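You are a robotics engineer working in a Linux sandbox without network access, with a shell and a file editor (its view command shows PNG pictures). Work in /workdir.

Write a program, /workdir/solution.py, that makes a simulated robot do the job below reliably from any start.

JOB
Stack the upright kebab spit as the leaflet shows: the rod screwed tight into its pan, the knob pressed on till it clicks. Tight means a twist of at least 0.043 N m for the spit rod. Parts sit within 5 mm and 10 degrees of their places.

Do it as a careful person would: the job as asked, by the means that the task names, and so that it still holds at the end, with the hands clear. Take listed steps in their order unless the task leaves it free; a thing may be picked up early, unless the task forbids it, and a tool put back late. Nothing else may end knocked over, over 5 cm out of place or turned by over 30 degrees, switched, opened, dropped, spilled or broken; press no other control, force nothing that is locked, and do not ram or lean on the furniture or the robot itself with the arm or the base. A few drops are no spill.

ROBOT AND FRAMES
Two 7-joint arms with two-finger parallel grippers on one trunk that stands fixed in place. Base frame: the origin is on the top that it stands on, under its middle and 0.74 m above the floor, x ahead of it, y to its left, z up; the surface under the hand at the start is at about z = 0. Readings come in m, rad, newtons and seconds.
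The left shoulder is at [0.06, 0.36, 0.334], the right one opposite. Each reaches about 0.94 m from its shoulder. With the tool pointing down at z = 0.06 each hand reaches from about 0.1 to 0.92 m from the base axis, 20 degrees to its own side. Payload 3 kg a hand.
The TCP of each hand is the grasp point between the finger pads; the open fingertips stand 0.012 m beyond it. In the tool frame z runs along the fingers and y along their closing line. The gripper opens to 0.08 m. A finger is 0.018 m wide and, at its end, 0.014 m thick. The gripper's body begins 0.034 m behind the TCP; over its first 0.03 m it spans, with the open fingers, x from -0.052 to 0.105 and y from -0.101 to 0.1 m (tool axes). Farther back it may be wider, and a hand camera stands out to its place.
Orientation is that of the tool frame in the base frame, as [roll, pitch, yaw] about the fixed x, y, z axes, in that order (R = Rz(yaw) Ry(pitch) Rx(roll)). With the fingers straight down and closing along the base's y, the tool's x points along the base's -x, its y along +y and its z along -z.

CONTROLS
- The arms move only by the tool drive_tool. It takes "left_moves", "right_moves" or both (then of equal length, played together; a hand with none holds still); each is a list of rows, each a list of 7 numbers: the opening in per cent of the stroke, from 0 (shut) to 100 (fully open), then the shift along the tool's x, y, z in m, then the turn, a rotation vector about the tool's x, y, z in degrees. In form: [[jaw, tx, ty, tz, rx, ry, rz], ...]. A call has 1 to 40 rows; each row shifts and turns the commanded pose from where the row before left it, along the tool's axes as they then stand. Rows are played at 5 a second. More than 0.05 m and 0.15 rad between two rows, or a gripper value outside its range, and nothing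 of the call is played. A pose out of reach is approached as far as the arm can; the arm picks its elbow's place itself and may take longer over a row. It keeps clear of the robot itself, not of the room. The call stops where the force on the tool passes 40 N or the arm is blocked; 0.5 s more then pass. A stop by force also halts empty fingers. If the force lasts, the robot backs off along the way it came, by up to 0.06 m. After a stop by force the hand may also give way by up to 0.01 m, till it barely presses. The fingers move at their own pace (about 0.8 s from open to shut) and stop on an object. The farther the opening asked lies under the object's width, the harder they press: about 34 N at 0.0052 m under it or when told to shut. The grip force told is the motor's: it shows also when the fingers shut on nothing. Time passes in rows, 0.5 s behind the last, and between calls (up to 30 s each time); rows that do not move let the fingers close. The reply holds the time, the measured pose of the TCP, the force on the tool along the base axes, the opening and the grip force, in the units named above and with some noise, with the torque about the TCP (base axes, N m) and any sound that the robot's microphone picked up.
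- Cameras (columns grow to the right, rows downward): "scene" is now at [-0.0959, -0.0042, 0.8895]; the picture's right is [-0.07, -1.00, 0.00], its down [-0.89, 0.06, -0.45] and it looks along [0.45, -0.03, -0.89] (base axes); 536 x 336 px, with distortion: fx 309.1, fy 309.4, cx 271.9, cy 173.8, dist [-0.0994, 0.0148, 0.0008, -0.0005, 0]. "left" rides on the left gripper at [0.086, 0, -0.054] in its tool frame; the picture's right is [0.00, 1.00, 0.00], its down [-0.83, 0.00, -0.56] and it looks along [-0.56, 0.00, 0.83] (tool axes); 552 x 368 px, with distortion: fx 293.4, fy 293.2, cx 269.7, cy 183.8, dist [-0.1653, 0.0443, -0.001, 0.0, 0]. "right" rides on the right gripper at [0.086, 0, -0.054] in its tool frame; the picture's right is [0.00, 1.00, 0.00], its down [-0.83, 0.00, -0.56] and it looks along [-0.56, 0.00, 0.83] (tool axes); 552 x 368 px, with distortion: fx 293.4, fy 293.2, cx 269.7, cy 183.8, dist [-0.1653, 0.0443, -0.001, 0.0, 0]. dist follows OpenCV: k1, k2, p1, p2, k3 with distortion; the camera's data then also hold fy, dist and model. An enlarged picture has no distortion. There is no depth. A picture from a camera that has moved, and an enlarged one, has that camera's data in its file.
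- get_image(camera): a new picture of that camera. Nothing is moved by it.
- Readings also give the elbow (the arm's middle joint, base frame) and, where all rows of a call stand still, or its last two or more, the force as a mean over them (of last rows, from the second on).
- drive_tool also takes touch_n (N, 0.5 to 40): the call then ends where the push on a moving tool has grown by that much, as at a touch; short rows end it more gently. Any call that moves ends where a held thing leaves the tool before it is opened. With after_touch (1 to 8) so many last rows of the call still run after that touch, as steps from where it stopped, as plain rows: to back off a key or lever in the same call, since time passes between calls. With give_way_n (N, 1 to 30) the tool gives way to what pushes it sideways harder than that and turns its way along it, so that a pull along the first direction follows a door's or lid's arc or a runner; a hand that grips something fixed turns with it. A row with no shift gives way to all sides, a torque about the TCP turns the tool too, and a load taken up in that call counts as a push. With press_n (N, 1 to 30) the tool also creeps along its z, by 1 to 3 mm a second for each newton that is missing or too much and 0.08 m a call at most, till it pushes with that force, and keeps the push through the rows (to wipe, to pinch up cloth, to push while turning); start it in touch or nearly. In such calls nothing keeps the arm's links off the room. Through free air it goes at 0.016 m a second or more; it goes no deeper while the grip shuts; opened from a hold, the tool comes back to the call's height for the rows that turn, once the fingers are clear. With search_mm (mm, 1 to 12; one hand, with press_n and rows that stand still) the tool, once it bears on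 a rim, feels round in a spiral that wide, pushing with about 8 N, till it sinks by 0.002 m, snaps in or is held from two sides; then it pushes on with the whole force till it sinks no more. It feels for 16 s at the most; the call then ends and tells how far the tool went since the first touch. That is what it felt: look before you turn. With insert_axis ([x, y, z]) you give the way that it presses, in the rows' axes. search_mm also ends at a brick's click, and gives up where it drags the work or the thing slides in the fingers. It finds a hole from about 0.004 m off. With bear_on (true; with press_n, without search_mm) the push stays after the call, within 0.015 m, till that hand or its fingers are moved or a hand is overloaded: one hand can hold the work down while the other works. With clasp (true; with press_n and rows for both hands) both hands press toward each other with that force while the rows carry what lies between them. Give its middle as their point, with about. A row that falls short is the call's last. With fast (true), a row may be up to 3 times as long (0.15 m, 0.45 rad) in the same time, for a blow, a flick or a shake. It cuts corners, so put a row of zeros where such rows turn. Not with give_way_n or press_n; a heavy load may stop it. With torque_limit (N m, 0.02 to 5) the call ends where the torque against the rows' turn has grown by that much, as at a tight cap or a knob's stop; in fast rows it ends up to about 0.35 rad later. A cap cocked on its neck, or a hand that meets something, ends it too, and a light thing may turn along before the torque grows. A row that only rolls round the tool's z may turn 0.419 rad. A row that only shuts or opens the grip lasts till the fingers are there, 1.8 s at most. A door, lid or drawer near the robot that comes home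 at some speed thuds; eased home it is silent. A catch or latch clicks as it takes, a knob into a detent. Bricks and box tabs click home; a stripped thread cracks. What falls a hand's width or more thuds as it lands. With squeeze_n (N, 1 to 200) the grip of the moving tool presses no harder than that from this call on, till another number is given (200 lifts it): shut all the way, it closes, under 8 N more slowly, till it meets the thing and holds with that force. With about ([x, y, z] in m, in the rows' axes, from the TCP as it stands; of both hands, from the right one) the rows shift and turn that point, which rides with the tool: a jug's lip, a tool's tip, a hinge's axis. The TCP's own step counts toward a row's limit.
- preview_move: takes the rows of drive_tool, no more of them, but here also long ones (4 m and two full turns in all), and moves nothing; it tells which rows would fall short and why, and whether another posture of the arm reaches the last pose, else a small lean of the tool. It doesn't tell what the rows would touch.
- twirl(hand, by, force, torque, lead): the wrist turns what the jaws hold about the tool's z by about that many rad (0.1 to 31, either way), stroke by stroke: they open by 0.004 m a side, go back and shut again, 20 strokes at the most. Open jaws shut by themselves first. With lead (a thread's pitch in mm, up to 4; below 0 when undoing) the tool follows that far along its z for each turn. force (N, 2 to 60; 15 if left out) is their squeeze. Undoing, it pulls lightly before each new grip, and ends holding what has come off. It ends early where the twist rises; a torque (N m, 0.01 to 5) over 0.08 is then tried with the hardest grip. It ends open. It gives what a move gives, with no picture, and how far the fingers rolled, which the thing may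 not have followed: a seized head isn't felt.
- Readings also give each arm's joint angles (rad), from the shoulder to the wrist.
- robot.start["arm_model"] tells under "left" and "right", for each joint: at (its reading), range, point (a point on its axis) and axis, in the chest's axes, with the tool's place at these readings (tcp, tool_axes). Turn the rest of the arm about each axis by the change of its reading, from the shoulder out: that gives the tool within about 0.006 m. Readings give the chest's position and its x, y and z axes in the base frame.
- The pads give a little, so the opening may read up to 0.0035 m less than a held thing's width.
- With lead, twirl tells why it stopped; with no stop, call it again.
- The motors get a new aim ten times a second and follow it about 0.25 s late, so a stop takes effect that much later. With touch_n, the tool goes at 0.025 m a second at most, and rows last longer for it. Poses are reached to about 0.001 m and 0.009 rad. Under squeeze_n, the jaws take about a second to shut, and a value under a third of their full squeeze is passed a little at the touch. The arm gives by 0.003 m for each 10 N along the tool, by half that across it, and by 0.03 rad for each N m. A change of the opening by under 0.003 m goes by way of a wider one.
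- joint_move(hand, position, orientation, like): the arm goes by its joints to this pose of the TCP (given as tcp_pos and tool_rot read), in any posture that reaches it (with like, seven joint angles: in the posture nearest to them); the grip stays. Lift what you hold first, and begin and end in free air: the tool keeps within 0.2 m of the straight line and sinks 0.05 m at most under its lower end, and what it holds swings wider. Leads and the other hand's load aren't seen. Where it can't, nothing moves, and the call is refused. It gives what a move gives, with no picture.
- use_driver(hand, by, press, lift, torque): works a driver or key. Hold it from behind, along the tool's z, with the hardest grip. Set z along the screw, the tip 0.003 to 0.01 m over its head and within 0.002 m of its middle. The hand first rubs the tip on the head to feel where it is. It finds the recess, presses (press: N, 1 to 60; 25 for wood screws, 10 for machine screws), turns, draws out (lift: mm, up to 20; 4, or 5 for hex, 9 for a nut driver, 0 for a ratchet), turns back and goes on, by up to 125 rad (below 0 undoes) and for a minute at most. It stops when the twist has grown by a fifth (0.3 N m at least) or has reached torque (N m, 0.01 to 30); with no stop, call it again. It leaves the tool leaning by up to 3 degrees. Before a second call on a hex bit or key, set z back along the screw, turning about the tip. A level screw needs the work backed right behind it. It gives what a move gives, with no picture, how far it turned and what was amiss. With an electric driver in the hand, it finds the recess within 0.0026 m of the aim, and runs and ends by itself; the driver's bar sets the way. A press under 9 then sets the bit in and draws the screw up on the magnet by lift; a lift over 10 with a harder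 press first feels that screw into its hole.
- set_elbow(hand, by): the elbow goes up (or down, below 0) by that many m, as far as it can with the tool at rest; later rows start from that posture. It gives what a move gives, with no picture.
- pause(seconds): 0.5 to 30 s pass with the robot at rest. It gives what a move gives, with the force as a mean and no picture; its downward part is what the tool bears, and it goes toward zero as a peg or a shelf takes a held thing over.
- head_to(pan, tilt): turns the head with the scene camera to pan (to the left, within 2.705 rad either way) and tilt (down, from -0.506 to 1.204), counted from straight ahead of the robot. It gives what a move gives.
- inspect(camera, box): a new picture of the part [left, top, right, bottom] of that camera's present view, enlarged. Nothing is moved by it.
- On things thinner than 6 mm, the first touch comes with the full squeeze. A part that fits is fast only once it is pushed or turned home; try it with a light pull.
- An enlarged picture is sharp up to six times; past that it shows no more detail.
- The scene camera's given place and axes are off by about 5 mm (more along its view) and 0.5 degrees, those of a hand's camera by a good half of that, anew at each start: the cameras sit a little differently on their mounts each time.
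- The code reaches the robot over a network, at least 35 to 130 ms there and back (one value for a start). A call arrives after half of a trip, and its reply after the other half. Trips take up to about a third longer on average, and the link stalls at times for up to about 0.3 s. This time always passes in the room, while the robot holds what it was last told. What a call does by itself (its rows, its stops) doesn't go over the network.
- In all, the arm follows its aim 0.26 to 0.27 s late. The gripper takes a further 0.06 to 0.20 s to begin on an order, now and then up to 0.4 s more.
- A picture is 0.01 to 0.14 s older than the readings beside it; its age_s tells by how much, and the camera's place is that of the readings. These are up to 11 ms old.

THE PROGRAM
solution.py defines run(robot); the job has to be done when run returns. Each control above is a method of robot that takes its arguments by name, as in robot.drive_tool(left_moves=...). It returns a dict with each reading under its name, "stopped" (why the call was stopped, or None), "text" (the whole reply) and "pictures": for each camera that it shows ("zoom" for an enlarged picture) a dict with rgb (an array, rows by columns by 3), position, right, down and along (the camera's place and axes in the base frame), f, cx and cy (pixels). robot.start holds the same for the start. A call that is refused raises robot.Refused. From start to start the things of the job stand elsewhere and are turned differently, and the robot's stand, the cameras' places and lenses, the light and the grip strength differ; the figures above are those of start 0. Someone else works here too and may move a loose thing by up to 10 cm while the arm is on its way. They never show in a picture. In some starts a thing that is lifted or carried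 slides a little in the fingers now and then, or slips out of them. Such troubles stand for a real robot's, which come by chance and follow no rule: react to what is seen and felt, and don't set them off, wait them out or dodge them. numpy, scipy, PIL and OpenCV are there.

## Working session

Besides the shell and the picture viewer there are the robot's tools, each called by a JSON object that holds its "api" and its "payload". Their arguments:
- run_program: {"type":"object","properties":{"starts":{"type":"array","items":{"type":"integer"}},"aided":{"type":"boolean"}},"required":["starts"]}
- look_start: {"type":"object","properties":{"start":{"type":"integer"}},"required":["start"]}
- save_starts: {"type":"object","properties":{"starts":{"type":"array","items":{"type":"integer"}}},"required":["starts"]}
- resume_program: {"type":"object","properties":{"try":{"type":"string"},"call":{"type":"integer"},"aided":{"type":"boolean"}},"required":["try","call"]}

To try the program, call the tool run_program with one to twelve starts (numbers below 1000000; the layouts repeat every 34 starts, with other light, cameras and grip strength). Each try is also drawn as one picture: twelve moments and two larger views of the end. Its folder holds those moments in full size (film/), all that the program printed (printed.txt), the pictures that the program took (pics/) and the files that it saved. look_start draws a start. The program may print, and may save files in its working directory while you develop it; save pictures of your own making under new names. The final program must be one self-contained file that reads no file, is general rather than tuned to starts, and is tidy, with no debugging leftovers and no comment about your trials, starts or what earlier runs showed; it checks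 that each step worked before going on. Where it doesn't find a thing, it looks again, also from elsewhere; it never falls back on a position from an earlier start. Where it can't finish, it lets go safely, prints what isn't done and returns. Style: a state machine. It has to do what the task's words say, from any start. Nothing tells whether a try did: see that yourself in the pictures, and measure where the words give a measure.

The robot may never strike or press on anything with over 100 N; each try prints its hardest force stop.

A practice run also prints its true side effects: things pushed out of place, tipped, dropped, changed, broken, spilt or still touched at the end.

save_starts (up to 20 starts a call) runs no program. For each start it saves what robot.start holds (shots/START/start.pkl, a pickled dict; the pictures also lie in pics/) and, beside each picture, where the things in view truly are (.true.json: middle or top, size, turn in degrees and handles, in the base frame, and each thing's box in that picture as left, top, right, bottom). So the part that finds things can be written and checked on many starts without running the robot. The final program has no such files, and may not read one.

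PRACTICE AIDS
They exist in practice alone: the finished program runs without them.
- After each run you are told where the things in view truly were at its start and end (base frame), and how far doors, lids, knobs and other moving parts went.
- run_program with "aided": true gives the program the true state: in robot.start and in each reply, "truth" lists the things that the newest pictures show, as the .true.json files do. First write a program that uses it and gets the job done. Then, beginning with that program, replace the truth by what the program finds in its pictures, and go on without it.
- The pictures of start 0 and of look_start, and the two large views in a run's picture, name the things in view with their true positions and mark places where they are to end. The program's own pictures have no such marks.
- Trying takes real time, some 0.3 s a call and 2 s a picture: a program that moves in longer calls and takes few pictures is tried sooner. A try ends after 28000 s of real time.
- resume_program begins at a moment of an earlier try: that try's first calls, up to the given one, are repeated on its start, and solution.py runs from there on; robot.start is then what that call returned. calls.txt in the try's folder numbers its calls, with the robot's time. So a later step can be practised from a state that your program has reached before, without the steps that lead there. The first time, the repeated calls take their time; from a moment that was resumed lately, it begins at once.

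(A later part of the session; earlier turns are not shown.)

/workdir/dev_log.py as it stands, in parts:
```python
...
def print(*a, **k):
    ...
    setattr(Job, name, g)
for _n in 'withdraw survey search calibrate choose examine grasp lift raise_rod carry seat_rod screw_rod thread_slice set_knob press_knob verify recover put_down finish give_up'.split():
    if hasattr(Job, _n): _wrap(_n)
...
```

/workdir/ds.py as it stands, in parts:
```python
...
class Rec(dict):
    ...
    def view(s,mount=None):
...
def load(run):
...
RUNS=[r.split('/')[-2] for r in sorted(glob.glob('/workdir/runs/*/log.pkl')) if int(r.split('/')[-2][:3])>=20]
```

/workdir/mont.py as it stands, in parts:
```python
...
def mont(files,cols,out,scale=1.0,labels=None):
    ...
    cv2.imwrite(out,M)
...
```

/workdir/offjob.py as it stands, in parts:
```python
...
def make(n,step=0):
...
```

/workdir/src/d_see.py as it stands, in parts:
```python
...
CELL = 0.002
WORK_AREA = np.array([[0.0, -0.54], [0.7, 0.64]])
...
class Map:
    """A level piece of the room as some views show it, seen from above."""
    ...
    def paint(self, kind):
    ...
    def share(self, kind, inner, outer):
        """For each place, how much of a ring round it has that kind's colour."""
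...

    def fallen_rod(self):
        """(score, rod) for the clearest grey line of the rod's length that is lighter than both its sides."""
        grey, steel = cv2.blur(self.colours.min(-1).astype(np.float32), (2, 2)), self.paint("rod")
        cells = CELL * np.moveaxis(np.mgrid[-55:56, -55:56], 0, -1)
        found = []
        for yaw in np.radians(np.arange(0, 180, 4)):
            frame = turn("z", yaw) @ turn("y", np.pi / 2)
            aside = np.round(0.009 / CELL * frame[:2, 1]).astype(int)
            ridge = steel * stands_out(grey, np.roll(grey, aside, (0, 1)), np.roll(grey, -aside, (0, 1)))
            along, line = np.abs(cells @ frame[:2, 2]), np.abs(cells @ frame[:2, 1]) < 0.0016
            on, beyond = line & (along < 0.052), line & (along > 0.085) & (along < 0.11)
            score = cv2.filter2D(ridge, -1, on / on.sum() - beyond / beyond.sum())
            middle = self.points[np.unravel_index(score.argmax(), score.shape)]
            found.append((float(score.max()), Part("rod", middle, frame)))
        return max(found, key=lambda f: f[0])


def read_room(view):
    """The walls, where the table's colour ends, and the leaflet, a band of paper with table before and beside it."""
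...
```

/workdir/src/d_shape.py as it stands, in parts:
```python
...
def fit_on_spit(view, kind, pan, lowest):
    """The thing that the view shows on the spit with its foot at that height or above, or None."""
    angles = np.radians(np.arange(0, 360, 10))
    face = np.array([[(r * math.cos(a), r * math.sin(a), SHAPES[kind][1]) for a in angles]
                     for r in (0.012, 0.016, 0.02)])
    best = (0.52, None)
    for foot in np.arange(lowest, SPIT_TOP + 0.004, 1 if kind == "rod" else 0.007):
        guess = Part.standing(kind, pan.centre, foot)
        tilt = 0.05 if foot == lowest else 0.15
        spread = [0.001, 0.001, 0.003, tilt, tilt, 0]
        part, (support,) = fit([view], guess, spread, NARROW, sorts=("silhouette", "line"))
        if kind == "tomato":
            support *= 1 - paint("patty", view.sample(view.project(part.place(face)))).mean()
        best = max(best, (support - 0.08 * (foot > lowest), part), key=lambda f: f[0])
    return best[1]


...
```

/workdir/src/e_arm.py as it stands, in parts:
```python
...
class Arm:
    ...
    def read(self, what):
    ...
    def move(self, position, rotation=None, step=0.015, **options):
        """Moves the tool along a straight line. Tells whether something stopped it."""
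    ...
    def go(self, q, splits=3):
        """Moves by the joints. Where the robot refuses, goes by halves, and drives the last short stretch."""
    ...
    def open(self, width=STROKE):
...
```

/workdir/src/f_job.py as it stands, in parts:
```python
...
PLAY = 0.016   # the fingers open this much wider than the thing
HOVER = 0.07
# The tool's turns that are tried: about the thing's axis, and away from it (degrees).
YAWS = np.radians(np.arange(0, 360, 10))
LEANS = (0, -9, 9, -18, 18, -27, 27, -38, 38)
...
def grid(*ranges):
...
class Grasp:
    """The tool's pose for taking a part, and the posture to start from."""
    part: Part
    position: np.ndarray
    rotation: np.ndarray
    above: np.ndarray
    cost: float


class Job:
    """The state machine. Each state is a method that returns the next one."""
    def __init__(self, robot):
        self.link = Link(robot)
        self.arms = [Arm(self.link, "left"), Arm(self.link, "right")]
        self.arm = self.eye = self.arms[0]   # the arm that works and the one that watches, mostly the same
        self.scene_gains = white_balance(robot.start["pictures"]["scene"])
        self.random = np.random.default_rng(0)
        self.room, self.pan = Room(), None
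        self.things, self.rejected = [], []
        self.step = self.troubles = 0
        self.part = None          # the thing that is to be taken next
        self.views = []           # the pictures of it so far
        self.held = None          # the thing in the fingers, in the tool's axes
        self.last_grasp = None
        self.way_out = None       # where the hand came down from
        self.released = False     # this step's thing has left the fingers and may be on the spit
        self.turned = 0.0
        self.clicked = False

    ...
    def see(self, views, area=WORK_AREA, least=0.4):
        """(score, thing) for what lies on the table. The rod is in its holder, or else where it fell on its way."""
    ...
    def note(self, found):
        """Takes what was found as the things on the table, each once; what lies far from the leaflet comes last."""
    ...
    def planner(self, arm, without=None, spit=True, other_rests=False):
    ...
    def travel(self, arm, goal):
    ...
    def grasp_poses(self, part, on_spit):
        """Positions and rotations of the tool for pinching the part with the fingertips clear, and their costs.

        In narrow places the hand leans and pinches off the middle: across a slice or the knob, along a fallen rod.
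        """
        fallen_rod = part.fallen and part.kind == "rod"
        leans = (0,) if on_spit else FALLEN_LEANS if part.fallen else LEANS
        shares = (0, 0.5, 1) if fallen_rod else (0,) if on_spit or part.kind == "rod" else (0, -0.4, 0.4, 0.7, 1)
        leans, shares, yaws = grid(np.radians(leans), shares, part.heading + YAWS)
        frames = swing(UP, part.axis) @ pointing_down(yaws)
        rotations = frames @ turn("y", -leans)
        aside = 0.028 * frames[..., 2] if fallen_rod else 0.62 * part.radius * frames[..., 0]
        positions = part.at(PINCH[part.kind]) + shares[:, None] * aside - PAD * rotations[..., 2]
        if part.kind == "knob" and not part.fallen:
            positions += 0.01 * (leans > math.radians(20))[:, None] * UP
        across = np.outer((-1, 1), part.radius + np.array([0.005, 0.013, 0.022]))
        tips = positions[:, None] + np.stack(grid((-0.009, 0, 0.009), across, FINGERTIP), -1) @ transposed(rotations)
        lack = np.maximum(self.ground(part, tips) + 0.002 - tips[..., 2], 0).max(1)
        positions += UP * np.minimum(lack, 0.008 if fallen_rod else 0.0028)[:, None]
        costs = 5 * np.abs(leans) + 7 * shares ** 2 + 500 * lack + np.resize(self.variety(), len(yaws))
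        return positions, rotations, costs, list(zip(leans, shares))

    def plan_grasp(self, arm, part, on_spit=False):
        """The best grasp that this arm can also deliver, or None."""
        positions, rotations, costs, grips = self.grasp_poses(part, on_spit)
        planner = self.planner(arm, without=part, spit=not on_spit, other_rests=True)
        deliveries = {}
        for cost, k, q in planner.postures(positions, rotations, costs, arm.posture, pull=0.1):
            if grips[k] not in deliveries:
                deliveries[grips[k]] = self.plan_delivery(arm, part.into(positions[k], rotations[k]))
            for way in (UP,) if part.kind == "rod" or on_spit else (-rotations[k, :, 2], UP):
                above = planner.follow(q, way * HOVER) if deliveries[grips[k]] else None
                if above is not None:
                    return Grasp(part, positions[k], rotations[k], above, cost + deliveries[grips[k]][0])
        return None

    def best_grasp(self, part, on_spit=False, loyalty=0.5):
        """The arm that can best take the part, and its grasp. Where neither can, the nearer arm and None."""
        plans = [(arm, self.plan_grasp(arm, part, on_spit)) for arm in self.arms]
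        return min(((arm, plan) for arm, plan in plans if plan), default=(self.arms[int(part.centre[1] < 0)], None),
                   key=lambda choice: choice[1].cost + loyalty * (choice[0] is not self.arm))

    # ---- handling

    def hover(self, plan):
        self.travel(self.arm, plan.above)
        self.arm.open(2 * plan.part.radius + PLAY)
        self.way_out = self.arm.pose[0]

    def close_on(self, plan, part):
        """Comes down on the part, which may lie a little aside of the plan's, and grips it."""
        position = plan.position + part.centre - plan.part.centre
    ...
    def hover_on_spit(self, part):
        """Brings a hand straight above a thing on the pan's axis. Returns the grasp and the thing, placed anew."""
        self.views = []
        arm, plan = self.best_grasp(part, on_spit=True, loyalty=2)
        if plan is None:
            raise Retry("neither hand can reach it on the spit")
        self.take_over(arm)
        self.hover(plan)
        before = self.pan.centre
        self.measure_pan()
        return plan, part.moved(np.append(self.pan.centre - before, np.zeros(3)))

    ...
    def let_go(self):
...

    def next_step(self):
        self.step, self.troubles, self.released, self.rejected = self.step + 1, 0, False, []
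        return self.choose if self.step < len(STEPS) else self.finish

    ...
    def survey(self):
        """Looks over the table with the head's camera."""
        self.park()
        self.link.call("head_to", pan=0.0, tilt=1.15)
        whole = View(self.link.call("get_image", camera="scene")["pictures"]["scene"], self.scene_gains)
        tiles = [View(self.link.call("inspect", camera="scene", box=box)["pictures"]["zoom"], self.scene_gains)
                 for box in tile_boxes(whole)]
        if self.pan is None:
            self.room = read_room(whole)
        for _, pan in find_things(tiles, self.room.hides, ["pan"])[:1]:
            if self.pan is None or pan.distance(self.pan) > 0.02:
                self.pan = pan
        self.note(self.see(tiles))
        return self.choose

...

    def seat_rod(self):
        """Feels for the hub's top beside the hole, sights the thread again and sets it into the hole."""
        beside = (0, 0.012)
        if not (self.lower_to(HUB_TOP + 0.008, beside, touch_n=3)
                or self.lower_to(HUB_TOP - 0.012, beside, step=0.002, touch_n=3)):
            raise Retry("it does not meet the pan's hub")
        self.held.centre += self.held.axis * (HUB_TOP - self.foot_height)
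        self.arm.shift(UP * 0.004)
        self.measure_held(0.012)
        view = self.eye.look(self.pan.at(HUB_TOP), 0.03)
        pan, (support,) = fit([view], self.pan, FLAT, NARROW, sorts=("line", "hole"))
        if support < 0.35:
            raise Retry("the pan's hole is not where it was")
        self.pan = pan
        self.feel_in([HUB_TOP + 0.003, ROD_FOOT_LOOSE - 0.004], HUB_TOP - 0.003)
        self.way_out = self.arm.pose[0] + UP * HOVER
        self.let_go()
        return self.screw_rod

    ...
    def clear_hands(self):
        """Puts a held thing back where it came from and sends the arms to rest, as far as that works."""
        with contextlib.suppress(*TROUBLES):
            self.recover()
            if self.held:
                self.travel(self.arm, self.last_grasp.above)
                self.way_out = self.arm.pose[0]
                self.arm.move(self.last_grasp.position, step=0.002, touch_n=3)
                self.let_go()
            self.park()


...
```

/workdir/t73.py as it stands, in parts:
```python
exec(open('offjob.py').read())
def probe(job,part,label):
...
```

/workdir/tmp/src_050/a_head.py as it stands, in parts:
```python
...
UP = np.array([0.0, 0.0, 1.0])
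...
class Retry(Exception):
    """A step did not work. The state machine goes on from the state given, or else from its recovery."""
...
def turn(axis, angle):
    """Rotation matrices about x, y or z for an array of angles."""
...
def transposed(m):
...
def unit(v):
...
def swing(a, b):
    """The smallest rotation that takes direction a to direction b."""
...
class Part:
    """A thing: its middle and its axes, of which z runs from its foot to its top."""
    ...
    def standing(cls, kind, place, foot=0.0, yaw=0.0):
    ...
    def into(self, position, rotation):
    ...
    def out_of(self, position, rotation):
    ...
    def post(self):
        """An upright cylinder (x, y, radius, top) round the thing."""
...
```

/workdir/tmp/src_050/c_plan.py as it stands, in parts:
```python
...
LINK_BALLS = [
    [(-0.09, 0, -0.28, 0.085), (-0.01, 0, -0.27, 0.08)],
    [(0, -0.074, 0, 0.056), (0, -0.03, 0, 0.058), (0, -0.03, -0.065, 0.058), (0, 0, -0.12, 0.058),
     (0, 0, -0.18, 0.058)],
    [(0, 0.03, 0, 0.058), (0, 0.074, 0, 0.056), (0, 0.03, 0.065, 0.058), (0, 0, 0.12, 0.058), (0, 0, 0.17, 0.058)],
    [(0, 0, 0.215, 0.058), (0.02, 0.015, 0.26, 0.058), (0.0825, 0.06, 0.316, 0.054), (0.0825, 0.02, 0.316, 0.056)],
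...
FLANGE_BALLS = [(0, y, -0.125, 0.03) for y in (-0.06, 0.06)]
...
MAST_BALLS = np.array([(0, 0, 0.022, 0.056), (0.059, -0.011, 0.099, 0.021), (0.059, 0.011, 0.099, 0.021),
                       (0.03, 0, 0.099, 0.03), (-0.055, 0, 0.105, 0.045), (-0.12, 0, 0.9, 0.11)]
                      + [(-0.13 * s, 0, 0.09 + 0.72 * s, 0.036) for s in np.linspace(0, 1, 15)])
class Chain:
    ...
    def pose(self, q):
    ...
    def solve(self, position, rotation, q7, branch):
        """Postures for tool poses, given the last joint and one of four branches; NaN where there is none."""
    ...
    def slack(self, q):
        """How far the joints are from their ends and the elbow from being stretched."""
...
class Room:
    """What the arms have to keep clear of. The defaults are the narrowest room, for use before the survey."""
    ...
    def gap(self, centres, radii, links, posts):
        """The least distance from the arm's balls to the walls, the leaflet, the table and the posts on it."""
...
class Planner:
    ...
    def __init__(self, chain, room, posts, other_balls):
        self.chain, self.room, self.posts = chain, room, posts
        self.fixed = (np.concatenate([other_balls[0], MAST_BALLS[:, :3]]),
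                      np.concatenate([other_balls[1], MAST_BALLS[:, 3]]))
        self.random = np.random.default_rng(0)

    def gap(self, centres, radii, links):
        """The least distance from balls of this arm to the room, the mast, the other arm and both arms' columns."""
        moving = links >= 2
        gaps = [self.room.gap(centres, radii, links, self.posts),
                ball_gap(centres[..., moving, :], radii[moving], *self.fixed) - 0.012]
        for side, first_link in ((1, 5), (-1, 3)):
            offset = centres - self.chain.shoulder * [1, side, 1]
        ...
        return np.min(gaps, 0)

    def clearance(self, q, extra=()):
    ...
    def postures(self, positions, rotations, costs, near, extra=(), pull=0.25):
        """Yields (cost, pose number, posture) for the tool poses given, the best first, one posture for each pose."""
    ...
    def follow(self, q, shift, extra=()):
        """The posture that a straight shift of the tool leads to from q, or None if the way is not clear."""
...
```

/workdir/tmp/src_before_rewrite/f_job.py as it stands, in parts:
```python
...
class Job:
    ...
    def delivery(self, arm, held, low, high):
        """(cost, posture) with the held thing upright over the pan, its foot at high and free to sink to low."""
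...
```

```bash
cd /workdir && cat > t74.py <<'EOF'
exec(open('offjob.py').read())
job=make(30,8); job.things=[t for t in job.things if t.kind=='holder']
LEANS=(0,-9,9,-18,18,-27,27,-38,38,50,-50)
for place in [(.066,-.056),(.08,-.05),(.09,-.04),(.07,-.07),(.1,0)]:
  knob=Part.standing('knob',place)
  for arm in job.arms:
    P,R,C,G=job.grasp_poses(knob,False)
    pl=job.planner(arm,without=knob,other_rests=True)
    hand=np.array(LINK_BALLS[7]+FLANGE_BALLS); links=np.where(np.arange(len(hand))<len(LINK_BALLS[7]),7,8)
    room=pl.gap(P[:,None]+hand[:,:3]@transposed(R),hand[:,3],links)
    ok=np.flatnonzero(room>-.01)
    q7=np.arange(arm.chain.low[6]+.1,arm.chain.high[6]-.1,.1)
    q=arm.chain.solve(P[ok,None,None],R[ok,None,None],q7[:,None],np.arange(4)); num=np.repeat(ok,4*len(q7)); q=q.reshape(-1,7)
    u=arm.chain.slack(q)>.06; q,num=q[u],num[u]
    g=np.concatenate([pl.clearance(q[i:i+1000]) for i in range(0,len(q),1000)]) if len(q) else np.array([-9])
    b=g.argmax()
    print(place,arm.name,'hand best',room.max().round(4),'n',(room>.006).sum(),'ik',len(q),'best clearance',g.max().round(4),len(q) and (np.degrees(G[num[b]][0]).round(),G[num[b]][1],room[num[b]].round(4),q[b].round(2)))
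EOF
python3 t74.py
```

```text
(0.066, -0.056) left hand best 0.0014 n 0 ik 2958 best clearance 0.0014 (np.float64(27.0), np.float64(1.0), np.float64(0.0014), array([-2.79, -1.09, -2.01,  2.2 , -0.97,  1.26, -2.35]))
(0.066, -0.056) right hand best 0.0014 n 0 ik 4405 best clearance 0.0014 (np.float64(27.0), np.float64(1.0), np.float64(0.0014), array([-0.28, -0.46,  2.15,  2.87,  2.61,  0.54, -2.35]))
(0.08, -0.05) left hand best 0.0002 n 0 ik 2818 best clearance 0.0002 (np.float64(27.0), np.float64(1.0), np.float64(0.0002), array([-2.29, -0.54, -2.59,  2.32, -0.16,  0.81, -2.65]))
(0.08, -0.05) right hand best 0.0002 n 0 ik 3533 best clearance 0.0002 (np.float64(27.0), np.float64(1.0), np.float64(0.0002), array([ 0.61,  0.36,  0.74,  2.72,  2.63,  0.21, -3.45]))
(0.09, -0.04) left hand best -0.0017 n 0 ik 2756 best clearance -0.0017 (np.float64(27.0), np.float64(1.0), np.float64(-0.0017), array([ 1.97,  0.5 , -0.54,  2.37,  0.76,  0.88, -3.05]))
(0.09, -0.04) right hand best -0.0017 n 0 ik 2913 best clearance -0.0017 (np.float64(27.0), np.float64(1.0), np.float64(-0.0017), array([ 0.32,  0.56,  0.99,  2.64,  2.2 , -0.01, -3.45]))
(0.07, -0.07) left hand best 0.0065 n 35 ik 6011 best clearance 0.0065 (np.float64(27.0), np.float64(0.4), np.float64(0.0065), array([-2.22, -0.6 , -2.55,  2.22, -0.44,  0.95, -2.85]))
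(0.07, -0.07) right hand best 0.0065 n 35 ik 9804 best clearance 0.0065 (np.float64(27.0), np.float64(1.0), np.float64(0.0065), array([-0.01,  0.92,  1.26,  2.89,  1.23, -0.41, -2.75]))
(0.1, 0) left hand best -0.002 n 0 ik 2239 best clearance -0.002 (np.float64(27.0), np.float64(1.0), np.float64(-0.002), array([-2.58, -0.41, -2.44,  2.68,  0.57,  0.35, -2.45]))
(0.1, 0) right hand best -0.002 n 0 ik 2238 best clearance -0.002 (np.float64(27.0), np.float64(1.0), np.float64(-0.002), array([ 0.05,  0.71,  0.95,  2.68, -0.55,  0.35, -1.65]))
```

```bash
cd /workdir && cat > t75.py <<'EOF'
exec(open('ds.py').read())
ims=[];lab=[]
runs=[r for r in RUNS if r[:3] in('044','050')]
for run in runs[:20]:
    L=load(run); tiles=[r.view() for r in L[1:7]]; room=read_room(L[0].view())
    m=Map(tiles,*WORK_AREA,0.0,room.hides); t=cv2.medianBlur((m.paint('table')>.5).astype(np.uint8),5)
    d=cv2.distanceTransform(t,cv2.DIST_L2,5)*CELL
    x,y=m.points[...,0],m.points[...,1]
    d=d*((x>.2)&(x<.5)&(np.abs(y)<.42))
    b=np.unravel_index(d.argmax(),d.shape)
    im=np.clip(m.colours*1.4,0,255).astype(np.uint8)[...,::-1].copy(); im[t==0]//=2
    cv2.circle(im,(int(b[1]),int(b[0])),int(d.max()/CELL),(0,255,0),2)
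    ims.append(im[::-1,::-1].copy()); lab.append(f'{run[9:]} r={d.max():.3f} {m.points[b][:2].round(2)}')
mont(ims,4,'tmp/m.png',.65,lab)
EOF
python3 t75.py
```

```text
(no output)
```

View /workdir/tmp/m.png

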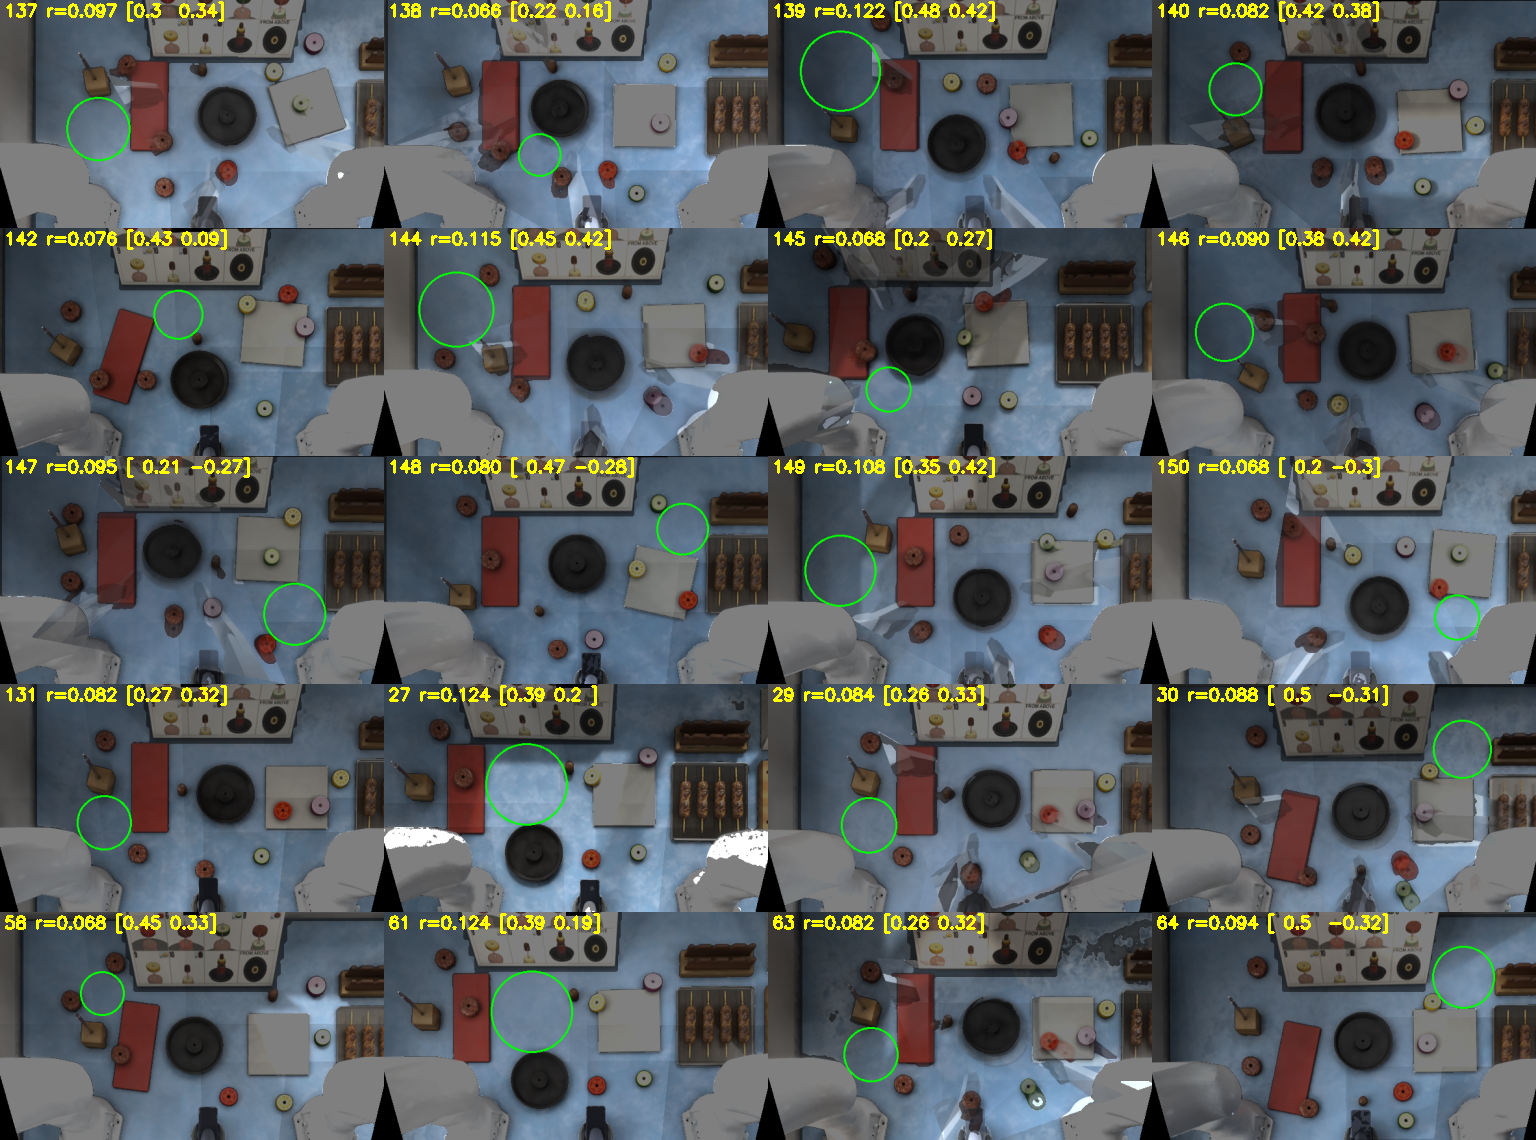

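```bash
cd /workdir && cat dev_slip.py; echo ------; cat dev_drop.py; grep -h "fit_on_spit" runs/0[345]*/log.txt | grep -c . ; grep -h -A1 "fit_on_spit" runs/0[345]*/log.txt | grep -B1 "verify rod" | grep fit_on | cut -c1-100
```

```text
# ---- development: let things slip once, then see how the program recovers
SLIPS = dict.fromkeys(SLICES + ('knob',), 1); STOP_AFTER = None
_carry = Job.carry
def _slip(self):
    if not SLIPS.get(self.kind): return _carry(self)
    SLIPS[self.kind] -= 1
    rng = np.random.default_rng(int(abs(self.pan.centre[0]) * 1e6) + self.step)
    arm = self.arm; plan = self.plan_delivery(arm, self.held)
    f = rng.uniform(0.1, 1); p0 = arm.pose[0]; p1 = arm.chain.pose(plan[1])[0]
    if f > .7: self.travel(arm, plan[1]); d = np.append(rng.normal(0, .04, 2), 0)
    else: d = (p1 - p0) * f; d = d * min(1, .25 / np.linalg.norm(d)); d[2] = max(d[2], 0)
    if self.planner(arm).follow(arm.posture, d, self.held.balls()) is not None: arm.shift(d)
    if self.kind == 'knob': arm.move(arm.pose[0], arm.pose[1] @ turn('y', .5))
    arm.open(2 * self.held.radius + .004); self.link.call('pause', seconds=1); arm.shut(15)
    print('SLIPPED', self.kind, arm.pose[0], 'pan', self.pan.centre)
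    return _carry(self)
Job.carry = _slip
_next = Job.next_step
def _next_or_stop(self):
    return None if self.kind == STOP_AFTER else _next(self)
Job.next_step = _next_or_stop
------


# ---- development: drop things on purpose and record how they lie
def _drop(self):
    rng = np.random.default_rng(int(abs(self.pan.centre[0]) * 1e6) + self.step)
    arm = self.arm; plan = self.plan_delivery(arm, self.held); kind = self.kind
    f = rng.uniform(0, .8); p0 = arm.pose[0]; p1 = arm.chain.pose(plan[1])[0]
    d = (p1 - p0) * f; d = d * min(1, .12 / np.linalg.norm(d)); d[2] = max(d[2], 0)
    if self.planner(arm).follow(arm.posture, d, self.held.balls()) is not None: arm.shift(d)
    at = self.held.out_of(*arm.pose).centre
    arm.open(); self.held = None; self.way_out = None
    self.link.call('pause', seconds=4)
    self.things += [Part('holder', at * [1, 1, 0] + [0, 0, .05], np.eye(3))]
    self.survey()
    c = [t for t in LOG[-1]['truth'] + TRUTH[0] + sum((l['truth'] for l in LOG[-12:]), []) if NAMES.get(t['name']) == kind]
    t = min(c, key=lambda t: np.linalg.norm(np.subtract(t['centre'], at)[:2])) if c else None
    print('DROPPED', kind, at, t and (t['centre'], t['tilt']))
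    if t and kind in ('rod', 'knob'):
        STATE[0] = 'lying'; c = np.array(t['centre']); views = []
        self.take_over(self.arms[int(c[1] < 0)])
        for _ in range(2):
            self.face(c, .22 if kind == 'rod' else .18, views); views.append(self.arm.look(c, .11 if kind == 'rod' else .05))
    order = [0, 1, 2, 7, 8]
    if self.step == 8: return None
    self.step = order[order.index(self.step) + 1]
    return self.choose
Job.carry = _drop
546
      fit_on_spit None
      fit_on_spit None
      fit_on_spit None
      fit_on_spit None
      fit_on_spit None
      fit_on_spit None
      fit_on_spit None
      fit_on_spit dz=-2.1 s=[0.75] err [-0.1  1.2  3.8] tilt 0
      fit_on_spit dz=-2.2 s=[0.75] err [-1.2 -1.   3.8] tilt 0
      fit_on_spit dz=0.3 s=[0.76] err [ 0.8 -0.9  0.3] tilt 0
      fit_on_spit None
      fit_on_spit dz=-0.2 s=[0.53] err [-308.2 -234.2   71.8] tilt 90
      fit_on_spit None
```

```bash
cd /workdir && cp -r src tmp/src_051a && python3 - <<'EOF'
def sub(p,*pairs):
    s=open(p).read()
    for a,b in pairs:
        assert s.count(a)==1,(p,a,s.count(a))
        s=s.replace(a,b)
    open(p,'w').write(s)
sub('src/c_plan.py',
 ('np.concatenate([other_balls[1], MAST_BALLS[:, 3]]))','np.concatenate([other_balls[1] + 0.012, MAST_BALLS[:, 3] + 0.003]))'),
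 ('radii[moving], *self.fixed) - 0.012]','radii[moving], *self.fixed)]'))
sub('src/d_shape.py',('    best = (0.52, None)\n','    best = (0.6 if kind == "rod" else 0.52, None)\n'))
sub('src/d_see.py',('''    def fallen_rod(self):''','''    def bare_places(self):
        """Places a few centimetres apart, and how much of the ground round each is bare table."""
        return self.points[::20, ::20].reshape(-1, 3), self.share("table", -1, 0.07)[::20, ::20].ravel()

    def fallen_rod(self):'''))
sub('src/f_job.py',
 ('''HOVER = 0.07
''','''HOVER = 0.07
DETOUR = 100   # the cost of a grasp after which the thing has to be laid down and taken anew
'''),
 ('self.room, self.pan = Room(), None\n','self.room, self.table, self.pan = Room(), None, None\n'),
 ('shares = (0, 0.5, 1) if fallen_rod else (0,) if on_spit or part.kind == "rod" else (0, -0.4, 0.4, 0.7, 1)',
  'shares = (0, 0.5, 1, 2) if fallen_rod else (0,) if on_spit or part.kind == "rod" else (0, -0.4, 0.4, 0.7, 1)'),
 ('''        """The best grasp that this arm can also deliver, or None."""''',
  '''        """The best grasp that this arm can also deliver; else one that can take the part elsewhere; or None."""'''),
 ('''        deliveries = {}
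''','''        on_table = not on_spit and (part.fallen or part.kind != "rod")
        deliveries, makeshift = {}, None
'''),
 ('''            for way in (UP,) if part.kind == "rod" or on_spit else (-rotations[k, :, 2], UP):
                above = planner.follow(q, way * HOVER) if deliveries[grips[k]] else None
                if above is not None:
                    return Grasp(part, positions[k], rotations[k], above, cost + deliveries[grips[k]][0])
        return None
''','''            delivery = deliveries[grips[k]]
            if not delivery and (makeshift or not on_table):
                continue
            for way in (UP,) if part.kind == "rod" or on_spit else (-rotations[k, :, 2], UP):
                above = planner.follow(q, way * HOVER)
                if above is not None and delivery:
                    return Grasp(part, positions[k], rotations[k], above, cost + delivery[0])
                if above is not None:
                    makeshift = Grasp(part, positions[k], rotations[k], above, cost + DETOUR)
        return makeshift
'''),
 ('''    # ---- handling
''','''    def plan_laying(self):
        """A posture with the held thing over bare table, lying so that a hand can deliver it from there; or None."""
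        places, bare = self.table.bare_places()
        numbers, yaws = grid(np.argsort(-bare)[:60], YAWS[::3])
        rotations = turn("z", yaws) @ self.arm.pose[1]
        lying = self.held.out_of(*self.arm.pose)
        positions = places[numbers] + UP * (lying.post()[3] - lying.centre[2] + HOVER) - rotations @ self.held.centre
        costs = 30 * (1 - bare[numbers]) + 10 * np.linalg.norm(places[numbers] - self.pan.centre, axis=1)
        costs += self.random.uniform(0, 3, len(costs))
        planner = self.planner(self.arm)
        for _, k, q in itertools.islice(planner.postures(positions, rotations, costs, self.arm.posture, pull=0.1), 15):
            if planner.follow(q, -UP * HOVER) is not None:
                _, grasp = self.best_grasp(self.held.out_of(positions[k] - UP * HOVER, rotations[k]))
                if grasp and grasp.cost < 18:
                    return q
        return None

    # ---- handling
'''),
 ('''        self.note(self.see(tiles))
''','''        self.table = Map(tiles, *WORK_AREA, 0.0, self.hides)
        self.note(self.see(tiles))
'''),
 ('''        if plan is None:
            raise Retry("there is no way to bring it over the pan")
''','''        if plan is None:
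            raise Retry("it cannot be brought over the pan as it is held", self.lay_down)
'''),
 ('''    def seat_rod(self):''','''    def lay_down(self):
        """Lays the held thing on bare table, to take it anew from there."""
        self.views = []
        q = self.plan_laying()
        if q is None:
            raise Retry("there is no place to lay it down")
        self.travel(self.arm, q)
        self.put_down(self.arm.pose[0] - UP * HOVER)
        self.released, self.rejected = False, []
        return self.survey

    def seat_rod(self):'''),
 ('''    def next_step(self):''','''    def put_down(self, position):
        """Lowers the held thing till it touches the ground, with the tool at about that place, and lets go."""
        self.way_out = self.arm.pose[0]
        if not self.arm.move(position + 0.02 * unit(self.way_out - position), touch_n=4):
            self.arm.move(position - 0.003 * UP, step=0.002, touch_n=3)
        self.let_go()

    def next_step(self):'''),
 ('''                self.way_out = self.arm.pose[0]
                self.arm.move(self.last_grasp.position, step=0.002, touch_n=3)
                self.let_go()
''','''                self.put_down(self.last_grasp.position)
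'''))
sub('dev_log.py',('recover put_down finish','recover lay_down finish'))
EOF
awk 'length>120{print FILENAME": "FNR}' src/*.py
cat > t76.py <<'EOF'
exec(open('offjob.py').read())
L=load('050_start61'); r=L[154]
job=make(27); job.things=[t for t in job.things if t.kind!='rod']
job.table=Map([x.view() for x in L[19:25]],*WORK_AREA,0.0,job.hides)
rod=Part('rod',r.part[0],swing(UP,r.part[1])); job.things.append(rod); job.views=[L[44].view(),L[45].view()]
def setq(arm,q):
    p,R=arm.chain.pose(q); rd=job.link.readings
    rd[f'{arm.name}_joint angles']=q; rd[f'{arm.name}_tcp_pos']=p; rd[f'{arm.name}_tool_rot']=Rotation.from_matrix(R).as_euler('xyz')
t=time.time(); arm,g=job.best_grasp(rod); print(arm.name,g.cost,g.position,g.rotation[:,2],time.time()-t)
job.things.remove(rod); job.arm=arm; job.held=rod.into(g.position,g.rotation); setq(arm,g.above); job.views=[]
bg=job.best_grasp
def spy(p,*a,**k):
    r=bg(p,*a,**k); print('  try',p.centre,p.axis,r[0].name,r[1] and r[1].cost); return r
job.best_grasp=spy
for _ in range(4):
    t=time.time(); q=job.plan_laying(); print(q is not None and arm.chain.pose(q)[0],time.time()-t)
job=make(30,8); job.things=[t for t in job.things if t.kind=='holder']
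for pl in [(.066,-.056),(.08,-.05),(.09,-.04),(.1,0),(.09,0),(.05,-.06)]:
    arm,g=job.best_grasp(Part.standing('knob',pl)); print(pl,arm.name,g and (g.cost,g.position,g.rotation[:,2]))
EOF
python3 t76.py; grep -h "HOVER" runs/0[345]*/log.txt | awk '{split($5,a,"="); if(a[2]>11) print $2,$4,$5}' | sort | uniq -c | sort -k2 | head -40
```

```text
left 119.9917759180483 [0.4809 0.3957 0.0221] [-0.0029  0.0151 -0.9999] 0.5305209159851074
  try [0.36   0.18   0.0051] [-0.3305 -0.9437 -0.0154] left 12.26482038104253
[0.3567 0.1705 0.086 ] 0.8211789131164551
  try [0.32   0.06   0.0051] [-0.9825 -0.1857 -0.0154] left 12.333256572738604
[0.3101 0.0581 0.086 ] 0.7468423843383789
  try [0.36   0.14   0.0051] [-0.9437  0.3305 -0.0154] left 12.283714228577734
[0.3505 0.1433 0.086 ] 0.7644848823547363
  try [0.32   0.06   0.0051] [ 0.3305  0.9437 -0.0154] left 12.15629849877704
[0.3233 0.0695 0.086 ] 0.7132692337036133
(0.066, -0.056) left (np.float64(10.134897249732441), array([ 0.0687, -0.0634,  0.0285]), array([-0.1553,  0.4266, -0.891 ]))
(0.08, -0.05) left (np.float64(10.137369306310132), array([ 0.084 , -0.0569,  0.0285]), array([-0.227 ,  0.3932, -0.891 ]))
(0.09, -0.04) left (np.float64(13.709033363924767), array([ 0.0952, -0.0489,  0.0285]), array([-0.227 ,  0.3932, -0.891 ]))
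(0.1, 0) left None
(0.09, 0) left None
(0.05, -0.06) left (np.float64(6.833609565015982), array([ 0.0508, -0.0621,  0.0285]), array([-0.1553,  0.4266, -0.891 ]))
      1 knob lean=-13 cost=13.7
      1 knob lean=-2 cost=15.6
      1 knob lean=-27 cost=13.1
      1 knob lean=-27 cost=13.6
      1 knob lean=-5 cost=12.7
      1 knob lean=-8 cost=14.2
      1 knob lean=-8 cost=15.9
      1 knob lean=-9 cost=11.9
      1 knob lean=-9 cost=32.8
      1 knob lean=25 cost=18.7
      1 knob lean=30 cost=15.3
      1 lemon lean=-18 cost=12.3
      1 onion lean=-13 cost=12.7
      1 onion lean=-18 cost=11.3
      1 onion lean=-18 cost=12.3
      1 onion lean=-18 cost=12.5
      1 onion lean=-28 cost=21.4
      1 onion lean=14 cost=11.3
      1 onion lean=14 cost=11.5
      1 patty lean=-18 cost=11.6
      1 patty lean=-18 cost=12.0
      5 patty lean=-18 cost=12.2
      1 patty lean=-18 cost=12.4
      1 patty lean=-18 cost=14.7
      1 rod lean=-8 cost=23.1
      1 rod lean=-9 cost=22.4
      1 rod lean=-9 cost=25.9
      1 rod lean=1 cost=18.3
      1 rod lean=18 cost=13.2
      1 rod lean=18 cost=15.0
      1 rod lean=18 cost=18.5
      1 rod lean=19 cost=23.8
      1 rod lean=23 cost=19.3
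      1 rod lean=25 cost=19.4
      1 rod lean=8 cost=18.8
      1 rod lean=8 cost=19.8
      1 rod lean=8 cost=28.3
      1 tomato lean=-18 cost=11.3
      1 tomato lean=-18 cost=11.4
      1 tomato lean=-18 cost=11.6
```

```bash
cd /workdir && python3 - <<'EOF'
def sub(p,*pairs):
    s=open(p).read()
    for a,b in pairs:
        assert s.count(a)==1,(p,a,s.count(a))
        s=s.replace(a,b)
    open(p,'w').write(s)
s=open('src/f_job.py').read()
a=s.index('    def plan_laying(self):'); b=s.index('    # ---- handling')
s=s[:a]+'''    def plan_laying(self):
        """The pose that lays the held thing on bare table so that a hand can best deliver it from there, or None."""
        places, bare = self.table.bare_places()
        numbers, yaws = grid(np.argsort(-bare)[:60], YAWS[::3])
        rotations = turn("z", yaws) @ self.arm.pose[1]
        carried = self.held.out_of(*self.arm.pose)
        positions = places[numbers] + UP * (carried.post()[3] - carried.centre[2]) - rotations @ self.held.centre
        costs = 30 * (1 - bare[numbers]) + 10 * np.linalg.norm(places[numbers] - self.pan.centre, axis=1)
        costs += self.random.uniform(0, 3, len(costs))
        planner, plans = self.planner(self.arm), []
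        options = planner.postures(positions + UP * HOVER, rotations, costs, self.arm.posture, pull=0.1)
        for cost, k, q in itertools.islice(options, 10):
            lying = self.held.out_of(positions[k], rotations[k])
            _, grasp = self.best_grasp(lying)
            if grasp and grasp.cost < DETOUR and planner.follow(q, -UP * HOVER) is not None:
                plans.append(Grasp(lying, positions[k], rotations[k], q, cost + grasp.cost))
        return min(plans, key=lambda plan: plan.cost, default=None)

'''+s[b:]
a=s.index('    def put_down(self, position):'); b=s.index('    def next_step(self):')
s=s[:a]+'''    def put_down(self, plan):
        """Takes the held thing to a grasp's place, lowers it till it touches the ground and lets go."""
        self.travel(self.arm, plan.above)
        self.way_out = self.arm.pose[0]
        if not self.arm.move(plan.position + 0.02 * unit(self.way_out - plan.position), touch_n=4):
            self.arm.move(plan.position - 0.003 * UP, step=0.002, touch_n=3)
        self.let_go()

'''+s[b:]
open('src/f_job.py','w').write(s)
sub('src/f_job.py',
('''        q = self.plan_laying()
        if q is None:
            raise Retry("there is no place to lay it down")
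        self.travel(self.arm, q)
        self.put_down(self.arm.pose[0] - UP * HOVER)
        self.released, self.rejected = False, []
''','''        plan = self.plan_laying()
        if plan is None:
            raise Retry("there is no place to lay it down")
        self.put_down(plan)
        self.last_grasp, self.released, self.rejected = plan, False, []
'''),
('''                self.travel(self.arm, self.last_grasp.above)
                self.put_down(self.last_grasp.position)
''','''                self.put_down(self.last_grasp)
'''),
("""The tool's pose for taking a part, and""","""The tool's pose for taking or leaving a part, and"""))
EOF
cat > dev_relay.py <<'EOF'


# ---- development: drop the rod, force the makeshift grasp once, stop after the rod
SLIPS = {'rod': 1}; STOP_AFTER = 'rod'; FORCE = [True]
_poses = Job.grasp_poses
def _forced(self, part, on_spit):
    P, R, C, G = _poses(self, part, on_spit)
    if FORCE[0] and part.fallen and not self.held: C = np.where([g[1] == 2 and g[0] < 0 for g in G], C, np.inf)
    return P, R, C, G
Job.grasp_poses = _forced
_carry2 = Job.carry
def _carry_once(self):
    if FORCE[0] and self.held.out_of(*self.arm.pose).fallen:
        FORCE[0] = False; raise Retry('forced relay', self.lay_down)
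    return _carry2(self)
Job.carry = _carry_once
EOF
awk 'length>120{print FILENAME": "FNR}' src/*.py; ./build.sh dev_log.py dev_slip.py dev_relay.py; cat brief.py
```

```text
1779 solution.py
"""brief.py RUNPREFIX : only the unusual lines of each log"""
import sys,glob,re
for d in sorted(glob.glob(f'/workdir/runs/{sys.argv[1]}*')):
    print('==',d.split('/')[-1]); hov=[]
    for l in open(d+'/log.txt'):
        l=l.rstrip(); nums=lambda k:[float(x) for x in re.search(k+r'=?\s?\[([^\]]*)\]',l).group(1).split()] if re.search(k+r'=?\s?\[([^\]]*)\]',l) else []
        show=True
        if 'HOVER' in l: w=l.split(); hov.append(f"{w[1][:3]}:{w[2][0]}{w[3][5:]}"); show=float(w[4][5:])>6
        elif 'THINGS' in l or 'fingers rolled: 12.0' in l or re.match(r'\d+s ',l): show=bool(re.search(r's (search|finish|give_up)|cpu=\d\d',l))
        elif 'fit_pan calibrate' in l: show=False
        elif 'fit_' in l and 'None' not in l:
            s=nums(' s'); e=nums('err'); dd=nums(' d'); tip=nums('tip')
            show=(s and min(s)<.65) or (e and max(map(abs,e))>2.9) or (dd and max(map(abs,dd))>3) or (tip and max(map(abs,tip))>4) or bool(re.search(r'tilt [1-9]\d',l))
        elif l.startswith('  IN'): show='[0. 0.]' not in l
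        elif 'twist at' in l or 'torque grew' in l or 'snap' in l or 'The spit is' in l: show=False
        elif '[seat_rod]' in l and 'TOUCH' in l: show=False
        elif 'REFUSED' in l: show=False; hov.append('R')
        if show: print('  ',re.sub(r'\s+',' ',l)[:210])
    print('  ',' '.join(hov))
```

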